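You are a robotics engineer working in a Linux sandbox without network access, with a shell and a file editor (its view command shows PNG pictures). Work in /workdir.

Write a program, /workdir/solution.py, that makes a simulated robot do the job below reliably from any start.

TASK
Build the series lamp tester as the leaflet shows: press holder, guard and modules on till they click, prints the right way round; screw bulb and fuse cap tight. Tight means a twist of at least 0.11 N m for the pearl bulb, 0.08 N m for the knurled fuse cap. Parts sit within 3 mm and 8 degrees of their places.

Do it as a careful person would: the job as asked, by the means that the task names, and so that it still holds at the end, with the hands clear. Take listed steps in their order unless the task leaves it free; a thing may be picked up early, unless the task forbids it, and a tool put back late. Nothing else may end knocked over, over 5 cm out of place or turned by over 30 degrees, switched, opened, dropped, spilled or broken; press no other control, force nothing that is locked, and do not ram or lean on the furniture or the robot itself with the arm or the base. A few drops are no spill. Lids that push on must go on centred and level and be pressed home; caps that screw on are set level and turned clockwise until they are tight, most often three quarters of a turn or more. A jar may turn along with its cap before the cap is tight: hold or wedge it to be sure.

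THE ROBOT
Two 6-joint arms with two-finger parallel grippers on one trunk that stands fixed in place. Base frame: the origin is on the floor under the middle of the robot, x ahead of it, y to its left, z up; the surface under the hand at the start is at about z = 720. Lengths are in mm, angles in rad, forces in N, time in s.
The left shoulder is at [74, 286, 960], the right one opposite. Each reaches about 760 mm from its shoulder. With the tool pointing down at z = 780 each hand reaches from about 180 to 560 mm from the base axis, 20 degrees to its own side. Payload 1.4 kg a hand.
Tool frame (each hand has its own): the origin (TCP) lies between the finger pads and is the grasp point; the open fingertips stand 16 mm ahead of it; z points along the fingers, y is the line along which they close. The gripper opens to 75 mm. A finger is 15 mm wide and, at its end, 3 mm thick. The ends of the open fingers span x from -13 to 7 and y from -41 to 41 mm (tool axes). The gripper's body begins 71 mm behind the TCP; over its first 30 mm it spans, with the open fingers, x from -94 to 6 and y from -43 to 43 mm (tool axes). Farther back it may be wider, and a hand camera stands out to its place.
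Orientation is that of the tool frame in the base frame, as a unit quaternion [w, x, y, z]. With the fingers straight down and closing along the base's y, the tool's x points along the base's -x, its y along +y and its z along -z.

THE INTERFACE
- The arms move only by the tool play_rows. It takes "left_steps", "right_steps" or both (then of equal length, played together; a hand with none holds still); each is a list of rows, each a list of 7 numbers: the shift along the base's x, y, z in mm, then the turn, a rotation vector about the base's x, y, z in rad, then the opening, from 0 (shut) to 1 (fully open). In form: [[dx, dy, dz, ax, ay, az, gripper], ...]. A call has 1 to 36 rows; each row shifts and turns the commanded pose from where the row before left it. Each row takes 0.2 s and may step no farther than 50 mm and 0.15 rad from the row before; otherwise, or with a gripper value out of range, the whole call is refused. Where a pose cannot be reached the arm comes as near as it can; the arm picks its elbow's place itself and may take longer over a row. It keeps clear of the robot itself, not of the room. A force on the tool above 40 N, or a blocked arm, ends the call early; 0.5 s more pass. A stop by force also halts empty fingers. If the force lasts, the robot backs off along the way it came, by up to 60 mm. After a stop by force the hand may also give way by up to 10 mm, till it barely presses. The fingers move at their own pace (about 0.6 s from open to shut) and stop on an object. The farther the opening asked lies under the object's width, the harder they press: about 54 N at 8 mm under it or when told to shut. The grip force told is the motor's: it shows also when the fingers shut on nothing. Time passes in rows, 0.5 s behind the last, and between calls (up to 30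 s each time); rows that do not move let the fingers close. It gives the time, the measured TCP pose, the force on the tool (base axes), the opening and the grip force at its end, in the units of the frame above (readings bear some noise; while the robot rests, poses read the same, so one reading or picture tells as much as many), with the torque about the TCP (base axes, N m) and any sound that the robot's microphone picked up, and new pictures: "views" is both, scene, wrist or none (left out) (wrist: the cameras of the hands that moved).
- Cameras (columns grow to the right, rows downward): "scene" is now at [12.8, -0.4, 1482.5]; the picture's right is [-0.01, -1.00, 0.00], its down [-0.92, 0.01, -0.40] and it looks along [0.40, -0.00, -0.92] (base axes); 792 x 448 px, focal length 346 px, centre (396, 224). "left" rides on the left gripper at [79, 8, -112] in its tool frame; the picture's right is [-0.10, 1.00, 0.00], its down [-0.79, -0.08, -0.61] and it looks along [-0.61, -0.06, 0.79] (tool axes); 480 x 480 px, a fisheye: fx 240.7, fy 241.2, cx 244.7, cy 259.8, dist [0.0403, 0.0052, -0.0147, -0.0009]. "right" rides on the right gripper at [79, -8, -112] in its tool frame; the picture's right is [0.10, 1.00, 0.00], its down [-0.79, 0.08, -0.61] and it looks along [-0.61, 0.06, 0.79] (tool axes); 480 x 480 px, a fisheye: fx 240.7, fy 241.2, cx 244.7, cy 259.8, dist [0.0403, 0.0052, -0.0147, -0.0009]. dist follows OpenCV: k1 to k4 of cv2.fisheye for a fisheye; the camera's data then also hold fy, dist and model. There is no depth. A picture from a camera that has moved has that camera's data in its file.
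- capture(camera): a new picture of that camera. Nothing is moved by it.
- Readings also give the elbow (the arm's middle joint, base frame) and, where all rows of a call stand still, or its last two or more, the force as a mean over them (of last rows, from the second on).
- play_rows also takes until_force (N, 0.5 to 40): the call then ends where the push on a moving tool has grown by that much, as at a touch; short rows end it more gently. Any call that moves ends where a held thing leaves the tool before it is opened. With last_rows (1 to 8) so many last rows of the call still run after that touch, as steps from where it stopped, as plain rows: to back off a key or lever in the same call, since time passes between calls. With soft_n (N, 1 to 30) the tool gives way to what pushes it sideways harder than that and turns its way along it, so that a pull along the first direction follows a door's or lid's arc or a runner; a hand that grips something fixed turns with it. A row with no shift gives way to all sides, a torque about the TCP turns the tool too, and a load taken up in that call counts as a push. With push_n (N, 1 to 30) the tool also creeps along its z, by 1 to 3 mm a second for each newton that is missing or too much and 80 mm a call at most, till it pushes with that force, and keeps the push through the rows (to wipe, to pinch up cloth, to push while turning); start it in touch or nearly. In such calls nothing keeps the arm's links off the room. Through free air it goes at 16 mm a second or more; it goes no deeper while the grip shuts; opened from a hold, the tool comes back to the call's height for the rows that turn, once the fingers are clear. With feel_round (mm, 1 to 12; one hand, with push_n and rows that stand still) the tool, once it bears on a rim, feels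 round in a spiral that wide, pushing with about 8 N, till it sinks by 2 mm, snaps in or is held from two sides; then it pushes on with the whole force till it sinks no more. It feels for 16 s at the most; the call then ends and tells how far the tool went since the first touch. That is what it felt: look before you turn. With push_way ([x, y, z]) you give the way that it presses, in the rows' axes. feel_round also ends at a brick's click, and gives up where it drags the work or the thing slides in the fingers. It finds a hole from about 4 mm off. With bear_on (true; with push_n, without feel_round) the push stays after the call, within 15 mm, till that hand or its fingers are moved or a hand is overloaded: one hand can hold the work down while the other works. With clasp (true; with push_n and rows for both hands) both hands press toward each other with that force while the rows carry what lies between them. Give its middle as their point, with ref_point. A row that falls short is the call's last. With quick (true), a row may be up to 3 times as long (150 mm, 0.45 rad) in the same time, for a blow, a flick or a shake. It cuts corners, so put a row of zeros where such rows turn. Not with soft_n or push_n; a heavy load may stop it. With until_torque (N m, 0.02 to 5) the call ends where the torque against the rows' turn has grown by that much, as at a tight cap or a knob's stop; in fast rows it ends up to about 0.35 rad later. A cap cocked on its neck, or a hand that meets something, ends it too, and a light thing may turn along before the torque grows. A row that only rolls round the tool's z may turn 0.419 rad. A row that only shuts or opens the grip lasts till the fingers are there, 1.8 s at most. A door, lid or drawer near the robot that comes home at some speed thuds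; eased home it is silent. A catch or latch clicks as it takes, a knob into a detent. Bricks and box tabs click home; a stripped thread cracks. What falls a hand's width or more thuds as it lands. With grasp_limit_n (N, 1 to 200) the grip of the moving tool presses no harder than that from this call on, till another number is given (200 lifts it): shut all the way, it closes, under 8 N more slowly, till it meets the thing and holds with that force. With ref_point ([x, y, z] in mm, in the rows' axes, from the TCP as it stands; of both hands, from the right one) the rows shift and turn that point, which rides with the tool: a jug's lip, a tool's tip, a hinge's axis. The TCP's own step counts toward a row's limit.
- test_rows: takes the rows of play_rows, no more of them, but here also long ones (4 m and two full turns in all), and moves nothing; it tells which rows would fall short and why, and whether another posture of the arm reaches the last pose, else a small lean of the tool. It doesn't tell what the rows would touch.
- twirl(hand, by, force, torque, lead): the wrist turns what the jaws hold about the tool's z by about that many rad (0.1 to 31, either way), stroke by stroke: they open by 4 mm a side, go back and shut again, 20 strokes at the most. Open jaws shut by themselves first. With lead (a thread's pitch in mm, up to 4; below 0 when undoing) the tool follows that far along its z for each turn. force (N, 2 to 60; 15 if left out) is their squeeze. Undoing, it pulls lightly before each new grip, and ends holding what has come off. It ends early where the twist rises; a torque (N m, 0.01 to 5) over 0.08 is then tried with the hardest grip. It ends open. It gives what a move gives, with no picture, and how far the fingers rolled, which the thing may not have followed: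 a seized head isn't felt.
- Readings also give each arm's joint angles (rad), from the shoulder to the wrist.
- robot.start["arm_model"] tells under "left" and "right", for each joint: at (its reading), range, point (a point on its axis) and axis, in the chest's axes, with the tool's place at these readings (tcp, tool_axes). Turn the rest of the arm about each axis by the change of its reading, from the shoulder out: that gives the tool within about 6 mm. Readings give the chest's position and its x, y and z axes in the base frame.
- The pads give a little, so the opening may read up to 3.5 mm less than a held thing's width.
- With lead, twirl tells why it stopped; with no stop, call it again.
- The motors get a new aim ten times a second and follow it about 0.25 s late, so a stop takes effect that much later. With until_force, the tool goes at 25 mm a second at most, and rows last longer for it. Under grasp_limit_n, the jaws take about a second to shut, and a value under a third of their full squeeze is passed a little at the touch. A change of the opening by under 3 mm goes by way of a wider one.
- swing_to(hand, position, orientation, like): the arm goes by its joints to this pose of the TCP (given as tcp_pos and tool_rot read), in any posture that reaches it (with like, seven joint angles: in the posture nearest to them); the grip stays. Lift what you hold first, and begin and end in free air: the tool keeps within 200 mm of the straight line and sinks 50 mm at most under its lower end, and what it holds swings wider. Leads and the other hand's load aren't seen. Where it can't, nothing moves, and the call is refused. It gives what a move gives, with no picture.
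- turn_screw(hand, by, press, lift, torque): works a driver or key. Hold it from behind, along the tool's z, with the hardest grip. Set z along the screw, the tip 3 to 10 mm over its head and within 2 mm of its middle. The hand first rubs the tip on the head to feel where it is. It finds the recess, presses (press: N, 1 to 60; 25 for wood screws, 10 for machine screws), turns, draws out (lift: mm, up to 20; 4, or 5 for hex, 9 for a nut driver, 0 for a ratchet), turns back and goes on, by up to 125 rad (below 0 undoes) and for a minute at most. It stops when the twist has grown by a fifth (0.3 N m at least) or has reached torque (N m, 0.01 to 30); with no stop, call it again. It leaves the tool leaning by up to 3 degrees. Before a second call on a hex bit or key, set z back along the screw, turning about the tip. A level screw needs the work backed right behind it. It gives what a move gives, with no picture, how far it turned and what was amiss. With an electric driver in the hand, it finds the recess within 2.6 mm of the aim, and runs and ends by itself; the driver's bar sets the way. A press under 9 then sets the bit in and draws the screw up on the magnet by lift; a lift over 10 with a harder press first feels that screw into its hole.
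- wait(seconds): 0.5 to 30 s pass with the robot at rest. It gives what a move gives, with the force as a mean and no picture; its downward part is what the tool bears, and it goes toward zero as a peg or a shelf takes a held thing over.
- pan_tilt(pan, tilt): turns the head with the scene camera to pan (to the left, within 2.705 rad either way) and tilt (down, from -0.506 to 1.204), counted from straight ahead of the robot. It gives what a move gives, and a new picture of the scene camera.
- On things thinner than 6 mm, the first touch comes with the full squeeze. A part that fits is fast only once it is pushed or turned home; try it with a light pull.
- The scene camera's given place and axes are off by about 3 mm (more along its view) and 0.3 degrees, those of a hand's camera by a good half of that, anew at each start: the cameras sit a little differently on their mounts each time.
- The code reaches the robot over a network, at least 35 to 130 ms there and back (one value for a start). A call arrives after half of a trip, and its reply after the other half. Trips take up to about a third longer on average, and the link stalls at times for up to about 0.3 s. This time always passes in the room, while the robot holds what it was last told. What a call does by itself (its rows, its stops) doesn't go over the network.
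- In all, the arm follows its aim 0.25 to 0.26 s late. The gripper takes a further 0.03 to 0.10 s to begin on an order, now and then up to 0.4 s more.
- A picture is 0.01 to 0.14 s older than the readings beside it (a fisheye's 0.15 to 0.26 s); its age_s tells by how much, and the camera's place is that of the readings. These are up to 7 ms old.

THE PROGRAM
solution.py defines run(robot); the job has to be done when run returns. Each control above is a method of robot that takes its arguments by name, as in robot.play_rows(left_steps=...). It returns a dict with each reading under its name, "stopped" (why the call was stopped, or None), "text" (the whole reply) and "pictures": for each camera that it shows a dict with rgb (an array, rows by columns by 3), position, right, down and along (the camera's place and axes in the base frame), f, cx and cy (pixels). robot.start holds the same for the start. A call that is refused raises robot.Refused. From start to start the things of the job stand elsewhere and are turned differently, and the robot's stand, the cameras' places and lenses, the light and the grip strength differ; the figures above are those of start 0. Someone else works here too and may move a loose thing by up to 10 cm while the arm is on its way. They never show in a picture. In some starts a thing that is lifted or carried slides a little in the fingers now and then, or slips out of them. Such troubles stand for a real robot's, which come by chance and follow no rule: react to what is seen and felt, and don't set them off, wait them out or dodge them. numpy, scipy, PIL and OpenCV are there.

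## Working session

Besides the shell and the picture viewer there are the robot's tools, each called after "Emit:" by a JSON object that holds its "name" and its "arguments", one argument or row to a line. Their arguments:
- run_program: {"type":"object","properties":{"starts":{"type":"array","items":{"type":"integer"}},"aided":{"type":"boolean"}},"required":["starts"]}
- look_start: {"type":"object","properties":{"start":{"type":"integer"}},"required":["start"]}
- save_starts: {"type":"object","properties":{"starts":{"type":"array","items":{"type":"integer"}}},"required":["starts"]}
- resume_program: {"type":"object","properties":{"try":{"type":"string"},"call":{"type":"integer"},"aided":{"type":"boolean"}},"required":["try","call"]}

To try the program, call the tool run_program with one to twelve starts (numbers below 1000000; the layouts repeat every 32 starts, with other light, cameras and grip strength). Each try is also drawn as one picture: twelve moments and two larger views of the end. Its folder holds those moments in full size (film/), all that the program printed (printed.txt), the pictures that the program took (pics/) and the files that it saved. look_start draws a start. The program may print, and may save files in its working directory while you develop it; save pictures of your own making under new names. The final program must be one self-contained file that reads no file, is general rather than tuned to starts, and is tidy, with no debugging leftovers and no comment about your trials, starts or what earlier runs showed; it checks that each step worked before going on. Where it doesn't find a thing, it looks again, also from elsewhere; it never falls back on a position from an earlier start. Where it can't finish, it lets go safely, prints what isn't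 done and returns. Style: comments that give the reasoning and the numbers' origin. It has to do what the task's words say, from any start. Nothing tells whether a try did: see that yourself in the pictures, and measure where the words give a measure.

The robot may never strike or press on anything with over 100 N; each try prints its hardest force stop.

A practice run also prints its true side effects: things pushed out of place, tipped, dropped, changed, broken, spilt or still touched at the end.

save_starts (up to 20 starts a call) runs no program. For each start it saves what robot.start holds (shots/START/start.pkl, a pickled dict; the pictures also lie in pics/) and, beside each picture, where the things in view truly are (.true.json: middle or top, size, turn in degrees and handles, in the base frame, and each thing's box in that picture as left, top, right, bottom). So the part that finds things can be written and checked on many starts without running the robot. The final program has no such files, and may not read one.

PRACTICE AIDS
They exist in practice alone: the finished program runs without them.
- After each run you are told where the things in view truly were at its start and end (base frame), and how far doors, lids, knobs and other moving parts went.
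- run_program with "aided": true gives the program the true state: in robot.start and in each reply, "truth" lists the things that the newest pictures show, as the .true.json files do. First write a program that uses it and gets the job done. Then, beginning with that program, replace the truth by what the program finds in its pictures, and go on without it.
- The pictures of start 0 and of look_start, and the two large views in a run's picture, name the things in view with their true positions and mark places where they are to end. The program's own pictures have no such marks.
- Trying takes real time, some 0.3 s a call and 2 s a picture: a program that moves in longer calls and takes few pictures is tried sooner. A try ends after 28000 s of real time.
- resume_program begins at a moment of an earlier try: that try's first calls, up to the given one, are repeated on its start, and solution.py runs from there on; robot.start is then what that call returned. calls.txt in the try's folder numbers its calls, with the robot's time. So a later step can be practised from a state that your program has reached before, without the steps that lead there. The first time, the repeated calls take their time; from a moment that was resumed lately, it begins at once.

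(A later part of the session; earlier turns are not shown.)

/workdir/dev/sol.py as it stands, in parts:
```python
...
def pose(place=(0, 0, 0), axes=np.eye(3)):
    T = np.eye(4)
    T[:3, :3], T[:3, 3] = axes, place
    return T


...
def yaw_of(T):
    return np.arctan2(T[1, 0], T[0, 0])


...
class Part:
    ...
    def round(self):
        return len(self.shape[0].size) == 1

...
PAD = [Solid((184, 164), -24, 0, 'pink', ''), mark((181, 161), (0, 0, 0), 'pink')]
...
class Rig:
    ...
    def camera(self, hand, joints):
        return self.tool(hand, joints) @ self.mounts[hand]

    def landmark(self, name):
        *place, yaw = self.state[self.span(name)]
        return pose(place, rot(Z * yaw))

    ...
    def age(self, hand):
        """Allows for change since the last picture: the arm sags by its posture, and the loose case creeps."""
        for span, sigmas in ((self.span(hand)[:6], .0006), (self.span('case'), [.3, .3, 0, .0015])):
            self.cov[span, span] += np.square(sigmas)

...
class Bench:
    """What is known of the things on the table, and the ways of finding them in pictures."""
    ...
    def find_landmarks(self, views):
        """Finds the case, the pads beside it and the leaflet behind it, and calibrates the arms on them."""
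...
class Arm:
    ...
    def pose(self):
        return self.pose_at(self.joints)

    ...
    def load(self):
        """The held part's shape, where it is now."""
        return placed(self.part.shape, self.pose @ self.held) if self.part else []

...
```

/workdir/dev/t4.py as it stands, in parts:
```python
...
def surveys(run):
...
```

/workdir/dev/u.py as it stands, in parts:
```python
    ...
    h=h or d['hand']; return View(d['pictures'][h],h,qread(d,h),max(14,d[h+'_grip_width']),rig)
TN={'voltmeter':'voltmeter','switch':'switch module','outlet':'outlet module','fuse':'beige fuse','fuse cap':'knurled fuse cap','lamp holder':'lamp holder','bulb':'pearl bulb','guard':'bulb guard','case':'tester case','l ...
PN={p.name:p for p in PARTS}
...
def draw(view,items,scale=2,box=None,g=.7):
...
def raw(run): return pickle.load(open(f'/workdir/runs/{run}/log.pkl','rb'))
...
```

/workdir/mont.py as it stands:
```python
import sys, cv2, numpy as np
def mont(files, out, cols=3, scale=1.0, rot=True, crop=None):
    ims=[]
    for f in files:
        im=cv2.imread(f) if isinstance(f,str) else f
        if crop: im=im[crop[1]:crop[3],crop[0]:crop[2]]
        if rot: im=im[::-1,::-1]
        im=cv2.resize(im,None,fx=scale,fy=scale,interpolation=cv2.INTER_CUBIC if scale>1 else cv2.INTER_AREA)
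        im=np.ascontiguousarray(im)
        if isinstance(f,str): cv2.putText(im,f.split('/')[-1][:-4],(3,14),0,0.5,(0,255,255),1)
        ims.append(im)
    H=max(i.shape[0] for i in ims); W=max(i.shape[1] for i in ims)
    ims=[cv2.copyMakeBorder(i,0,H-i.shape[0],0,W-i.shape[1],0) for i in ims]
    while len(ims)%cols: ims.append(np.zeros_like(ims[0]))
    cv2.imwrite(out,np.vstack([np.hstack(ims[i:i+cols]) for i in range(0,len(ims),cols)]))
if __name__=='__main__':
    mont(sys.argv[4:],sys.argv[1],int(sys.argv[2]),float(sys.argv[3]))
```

View /workdir/v/a.png

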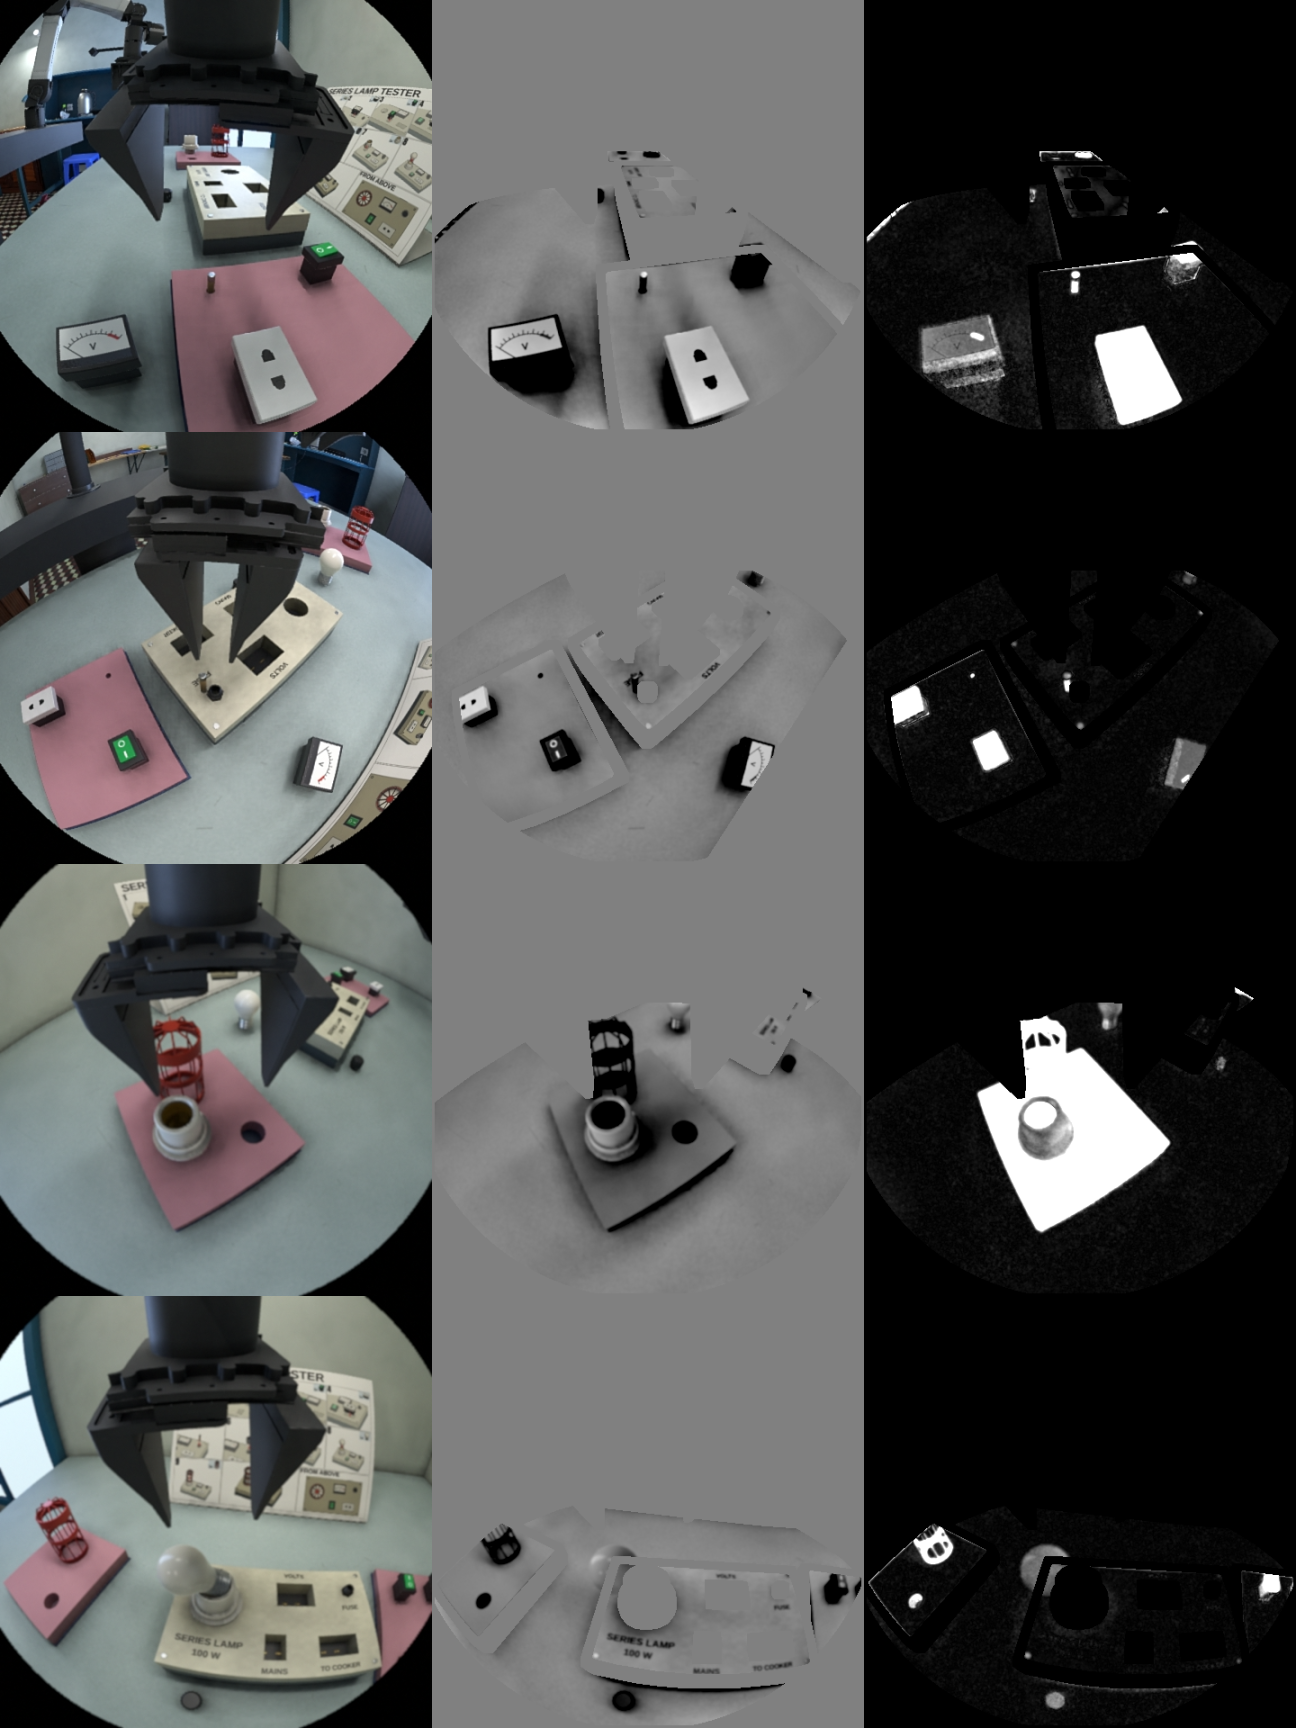

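```bash
cd /workdir/dev; export OPENBLAS_NUM_THREADS=1; cp -r ../src src_019
cat > m4.py <<'E'
from u import *
import t4
for run in ('019_start68','019_start69','019_start70','019_start75','019_start85'):
    log=raw(run); print(run,[ (k,d['found']) for k,(c,d) in enumerate(zip(log,log[1:])) if c.get('found')!=d.get('found')])
E
python3 m4.py; cat ../runs/019_start69/dbg.txt | cut -c1-170 | head -60
```

```text
019_start68 [(4, []), (24, ['case', 'left pad', 'right pad', 'leaflet'])]
019_start69 [(4, []), (23, ['case', 'left pad', 'right pad', 'leaflet']), (53, ['case', 'right pad', 'leaflet']), (76, ['case', 'left pad', 'right pad', 'leaflet'])]
019_start70 [(4, []), (23, ['case', 'left pad', 'right pad', 'leaflet'])]
019_start75 [(4, []), (24, ['case', 'left pad', 'right pad', 'leaflet'])]
019_start85 [(4, []), (23, ['case', 'left pad', 'right pad', 'leaflet'])]
23 t40 survey guard 0.90 | err [-0. -0.  0.] yaw 0 tilt 0/0
23 t40 survey lamp holder 0.90 | err [-0. -0.  0.] yaw 0 tilt 0/0
23 t40 survey bulb 0.90 | err [0. 0. 0.] yaw 0 tilt 0/0
23 t40 survey voltmeter 0.90 | err [-0.  0.  0.] yaw 0 tilt 0/0
23 t40 survey outlet 0.90 | err [-0.  0.  0.] yaw 0 tilt 0/0
23 t40 survey switch 0.90 | err [-0.  0.  0.] yaw 0 tilt 0/0
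23 t40 survey fuse cap 0.90 | err [0. 0. 0.] yaw 0 tilt 0/0
23 t40 survey fuse 0.90 | err [0. 0. 0.] yaw 0 tilt 0/0
25 t56 close lamp holder 0.33 reach 40 | err [ 2.2  0.2 -0.4] yaw -3 tilt 1/0
28 t63 at lamp holder 0.80/227 moved [ 0.6 -0.  -0.8] [ 0.1 -0.  -0.2] arm off [-1.8 -0.8 -1.9] [-0.3  0.6 -0. ] | err [ 2.8  0.1 -1.2] yaw -3 tilt 0/0
31 t71 width  left 38.9 tilt 0 
32 t72 to  True [476.  18. 752.] [0. 0. 1.] 
33 t76 DROP lamp holder [456. 284. 837.] | true [-22. 266.  85.] yaw -25 tilt 0
   [34 insert] None ['heard: thud']
TROUBLE the lamp holder was dropped on purpose
53 t114 survey guard 0.90 | err [ 0. -0.  0.] yaw 0 tilt 0/0
53 t114 survey lamp holder 0.90 | err [ 0. -0.  0.] yaw 0 tilt 0/0
53 t114 survey bulb 0.90 | err [0. 0. 0.] yaw 0 tilt 0/0
53 t114 survey voltmeter 0.90 | err [0. 0. 0.] yaw 0 tilt 0/0
53 t114 survey outlet 0.90 | err [-0.  0.  0.] yaw 0 tilt 0/0
53 t114 survey switch 0.90 | err [0. 0. 0.] yaw 0 tilt 0/0
53 t114 survey fuse cap 0.90 | err [-0.  0.  0.] yaw 0 tilt 0/0
53 t114 survey fuse 0.90 | err [0. 0. 0.] yaw 0 tilt 0/0
55 t138 close lamp holder 0.11 reach 40 | err [ 11.3  -1.8 -23. ] yaw 19 tilt 1/0
55 t138 close lamp holder 0.12 reach 140 | err [ 16.4  -7.8 -25. ] yaw 19 tilt 1/0
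TROUBLE the lamp holder is not where it was
76 t180 survey guard 0.90 | err [0. 0. 0.] yaw 0 tilt 0/0
76 t180 survey lamp holder 0.90 | err [0. 0. 0.] yaw 0 tilt 0/0
76 t180 survey bulb 0.90 | err [0. 0. 0.] yaw 0 tilt 0/0
76 t180 survey voltmeter 0.90 | err [0. 0. 0.] yaw 0 tilt 0/0
76 t180 survey outlet 0.90 | err [0. 0. 0.] yaw 0 tilt 0/0
76 t180 survey switch 0.90 | err [-0.  0.  0.] yaw 0 tilt 0/0
76 t180 survey fuse cap 0.90 | err [0. 0. 0.] yaw 0 tilt 0/0
76 t180 survey fuse 0.90 | err [0. 0. 0.] yaw 0 tilt 0/0
78 t215 close lamp holder 0.32 reach 40 | err [ 0.9  0.3 -1. ] yaw -2 tilt 0/0
81 t224 at lamp holder 0.83/229 moved [ 0.5  0.4 -0.5] [ 0.3 -0.1 -0.1] arm off [ 2.5 -0.6  3.4] [-0.3 -0.4 -0.2] | err [ 1.4  0.6 -1.5] yaw -2 tilt 0/0
85 t237 width  left 39.4 tilt 7 
86 t238 to  True [476.  18. 752.] [0. 0. 1.] 
88 t247 in hand  0.86/176 [ 0.7 -0.1 -0.4] [ 1.   0.9 -0. ] 
88 t247 offset lamp holder [-6.3  0.5 34.1] [ 1.7  2.6 -0.4] | true [-5.  0. 33.] yaw -102 tilt 3
94 t264 in hand  0.75/175 [-0.3 -0.3  0.1] [-0.3  0.3  0. ] 
94 t264 offset lamp holder [-1.4 -4.  24.2] [-0.5  0.2 -0.5] | true [-1. -3. 24.] yaw -102 tilt 1
96 t269 in hand  0.78/174 [ 0.  -0.1 -0.1] [-0. -0.  0.] 
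96 t269 offset lamp holder [-0.2 -1.2 20.5] [ 0.  -0.1  0. ] | true [ 0. -1. 20.] yaw -102 tilt 1
100 t280 in hand  0.79/176 [ 0.  -0.1 -0. ] [-0.1 -0.   0. ] 
100 t280 offset lamp holder [ 0.4  0.5 19.4] [-0.1  0.1 -0. ] | true [ 0.  1. 20.] yaw -102 tilt 1
101 t282 went  [-1.1 -0.4  5.9] [-0.3 -0.1 -0.2] 
101 t282 went  [-1.1 -0.4  5.9] [-0.3 -0.1 -0.2] 
102 t284 went  [ 0.8 -0.1 -0. ] [-0.3 -0.1  0.3] 
   [103 press_home] None ['heard: snap']
103 t286 push  8 True 807.2 
108 t294 check lamp holder 0.69/123 merit 0.61 [-0.1  0.1 -1.6] [ 0.1 -0.1 -0. ] | true [0. 0. 0.] yaw -102 tilt 0
FITTED lamp holder
110 t303 close bulb 0.31 reach 40 | err [-0.6  2.1 -0.4] yaw -1 tilt 0/0
113 t312 at bulb 0.59/130 moved [-1.6 -3.1 -0.2] [0.3 0.5 0. ] arm off [1.9 1.1 2.5] [-0.3 -0.6  0.1] | err [-2.2 -1.  -0.7] yaw -1 tilt 1/0
117 t324 width  left 43.1 tilt 23 
118 t326 to  True [477.  18. 786.] [0. 0. 1.] 
120 t334 in hand  0.66/96 [ 1.2 -0.9  0.6] [ 0. -2. -0.] 
120 t334 offset bulb [-0.8  3.  48.4] [ 0.3 -1.1  0.3] | true [-2.  3. 48.] yaw 136 tilt 1
122 t337 in hand  0.55/96 [ 0.1  0.2 -0.3] [ 0.2  0.2 -0. ] 
```

```bash
cd /workdir/dev; export OPENBLAS_NUM_THREADS=1; cat > m4.py <<'E'
from u import *
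import t4
S=t4.surveys('019_start69'); print([s[0] for s in S])
b=Bench(); b.rig.mounts=S[0][1].rig.mounts
old=Bench.sight
def sight(s,v,name,least=.4):
    f=old(s,v,name,least)
    if name=='left pad': print(name,views.index(v),least,round(f.score,2),f.count,f.pose[:3,3],np.degrees(yaw_of(f.pose)).round())
    return f
Bench.sight=sight
for k,b0,views,tr in S[:2]:
    for v in views: v.camera=b.rig.camera(v.hand,v.joints); b.rig.age(v.hand)
    b.find_landmarks(views); print(b.found, tr['lamp parts pad'])
ims=[draw(v,[(PAD,b.rig.landmark('left pad'))],scale=1) for v in views[:4]]
mont(ims,'/workdir/v/a.png',2,1.2)
E
python3 m4.py
```

```text
[23, 53, 76, 145, 165, 186]
left pad 1 0.6 0.0 0 [472.   267.88 744.  ] -15.0
left pad 0 0.6 0.93 118 [483.76 275.03 741.25] -14.0
left pad 2 0.6 0.0 0 [483.95 274.79 743.94] -14.0
left pad 7 0.6 0.9 106 [480.78 272.29 743.61] -14.0
left pad 3 0.6 0.0 0 [482.64 273.24 743.93] -14.0
left pad 6 0.6 0.0 0 [482.64 273.24 743.93] -14.0
left pad 4 0.6 0.0 0 [482.64 273.24 743.93] -14.0
left pad 5 0.6 0.0 0 [482.64 273.24 743.93] -14.0
left pad 1 0.35 0.88 130 [484.09 272.4  743.37] -14.0
left pad 2 0.35 0.77 109 [483.09 272.43 745.79] -14.0
left pad 3 0.35 0.82 93 [480.7  272.45 743.71] -14.0
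left pad 6 0.35 0.91 81 [484.3  272.72 743.81] -14.0
left pad 4 0.35 0.0 0 [482.74 272.71 743.95] -14.0
left pad 5 0.35 0.0 0 [482.74 272.71 743.95] -14.0
['case', 'left pad', 'right pad', 'leaflet'] {'name': 'lamp parts pad', 'centre': [484.0, 273.0, 732.0], 'size': [164.0, 184.0, 24.0], 'yaw': -104.0, 'tilt': 0, 'foot_top_z': [720.0, 744.0]}
left pad 1 0.6 0.5 141 [471.6  264.92 746.37] 76.0
left pad 2 0.6 0.59 128 [495.83 279.93 743.97] 76.0
left pad 0 0.6 0.49 144 [471.26 267.68 744.14] 76.0
left pad 3 0.6 0.51 126 [467.47 266.17 743.95] 76.0
left pad 6 0.6 0.64 109 [489.58 256.84 744.73] 76.0
left pad 7 0.6 0.7 108 [469.16 266.15 742.97] 76.0
left pad 4 0.6 0.0 0 [496.   255.97 744.  ] 76.0
left pad 5 0.6 0.0 0 [496.   255.97 744.  ] 76.0
left pad 1 0.35 0.5 141 [471.6  264.92 746.37] 76.0
left pad 2 0.35 0.59 128 [495.83 279.93 743.97] 76.0
left pad 0 0.35 0.49 144 [471.26 267.68 744.14] 76.0
left pad 3 0.35 0.51 126 [467.47 266.17 743.95] 76.0
left pad 6 0.35 0.64 109 [489.58 256.84 744.73] 76.0
left pad 7 0.35 0.7 108 [469.16 266.15 742.97] 76.0
left pad 4 0.35 0.0 0 [496.   255.97 744.  ] 76.0
left pad 5 0.35 0.0 0 [496.   255.97 744.  ] 76.0
['case', 'right pad', 'leaflet'] {'name': 'lamp parts pad', 'centre': [484.0, 273.0, 732.0], 'size': [164.0, 184.0, 24.0], 'yaw': -104.0, 'tilt': 0, 'foot_top_z': [720.0, 744.0]}
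```

View /workdir/v/a.png

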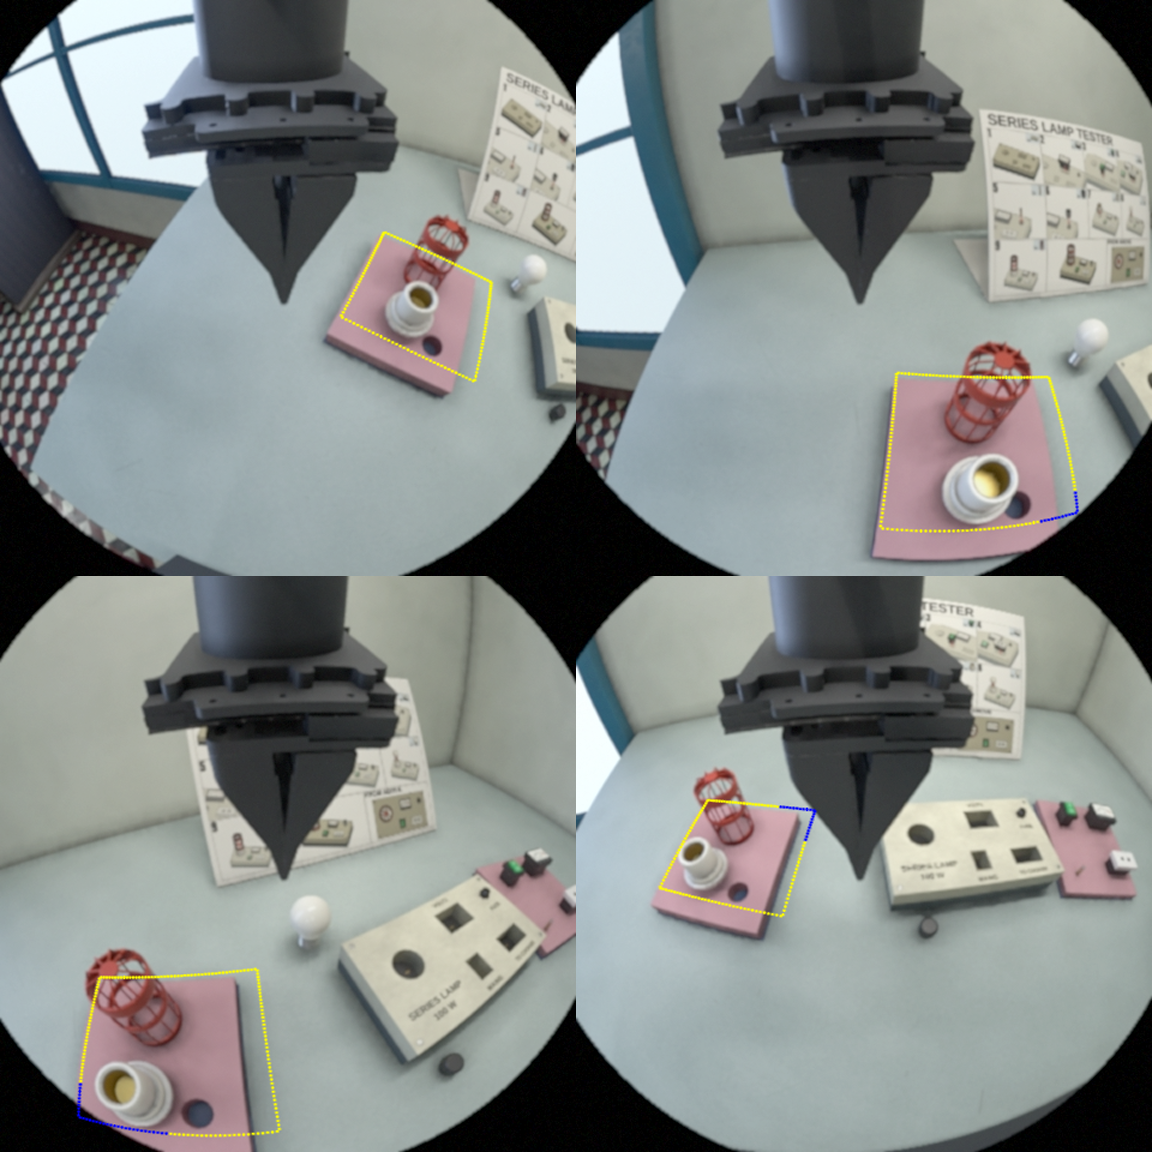

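```bash
cd /workdir/dev; export OPENBLAS_NUM_THREADS=1; cat > m5.py <<'E'
import json,glob
for s in range(32):
    T={}
    for f in glob.glob(f'/workdir/shots/{s}/pics/*.true.json'):
        j=json.load(open(f)); j=j if isinstance(j,list) else j.get('things',j)
        for t in j: T[t['name']]=t
    g=lambda n:(round((T[n]['yaw']+90+180)%360-180),[round(c) for c in T[n]['centre'][:2]]) if n in T else None
    print(s,*(g(n) for n in ('tester case','lamp parts pad','module pad','lamp tester leaflet')))
E
python3 m5.py
```

```text
0 (0, [515, 0]) None None None
1 (0, [465, -100]) (8, [409, 283]) (6, [473, -328]) None
2 (0, [465, 50]) (20, [423, 401]) (6, [442, -181]) None
3 (0, [465, 0]) (18, [467, 393]) (-15, [447, -237]) (-8, [760, -81])
4 (0, [465, 0]) (-5, [477, 318]) (-12, [443, -241]) None
5 (0, [465, -50]) (-14, [484, 273]) (-13, [454, -283]) None
6 (0, [515, 0]) (-3, [504, 363]) (1, [491, -245]) None
7 (0, [515, 0]) (14, [539, 407]) (0, [520, -250]) None
8 (0, [465, -150]) (-33, [383, 228]) (1, [448, -372]) None
9 (0, [615, -200]) (12, [517, 165]) None None
10 (0, [515, 0]) (8, [531, 306]) (2, [516, -257]) None
11 (0, [565, 0]) (-1, [576, 345]) None None
12 (0, [465, -50]) (-2, [481, 259]) (1, [458, -275]) None
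13 None (17, [531, 228]) (-6, [524, -331]) None
14 (0, [465, 0]) (-4, [366, 396]) (-3, [440, -236]) None
15 (0, [565, -50]) (-3, [576, 332]) None None
16 (0, [465, -100]) (-8, [446, 307]) (0, [458, -359]) None
17 (0, [465, 0]) (-3, [452, 391]) (9, [458, -232]) None
18 (0, [515, 0]) (-17, [506, 398]) (0, [520, -250]) None
19 (0, [465, 50]) (6, [458, 421]) (-22, [475, -202]) (7, [770, 63])
20 (0, [465, 0]) (9, [448, 386]) (1, [465, -246]) None
21 (0, [465, 50]) (27, [393, 445]) (-7, [440, -175]) None
22 None (-24, [392, 429]) (12, [470, -191]) None
23 (0, [465, -50]) (-16, [475, 353]) (0, [474, -266]) None
24 (0, [465, 0]) (14, [419, 386]) (-2, [470, -228]) (-7, [710, 92])
25 (0, [465, -50]) (-2, [390, 227]) (3, [478, -302]) None
26 (0, [465, 50]) (30, [483, 417]) (-9, [441, -209]) None
27 None (-16, [443, 264]) (-6, [516, -336]) None
28 (0, [515, 0]) None (0, [520, -250]) None
29 (0, [515, -50]) (-7, [425, 344]) (4, [514, -296]) None
30 (0, [465, -50]) (-33, [485, 341]) (-2, [475, -286]) None
31 (0, [465, 50]) (9, [400, 414]) (-15, [478, -211]) None
```

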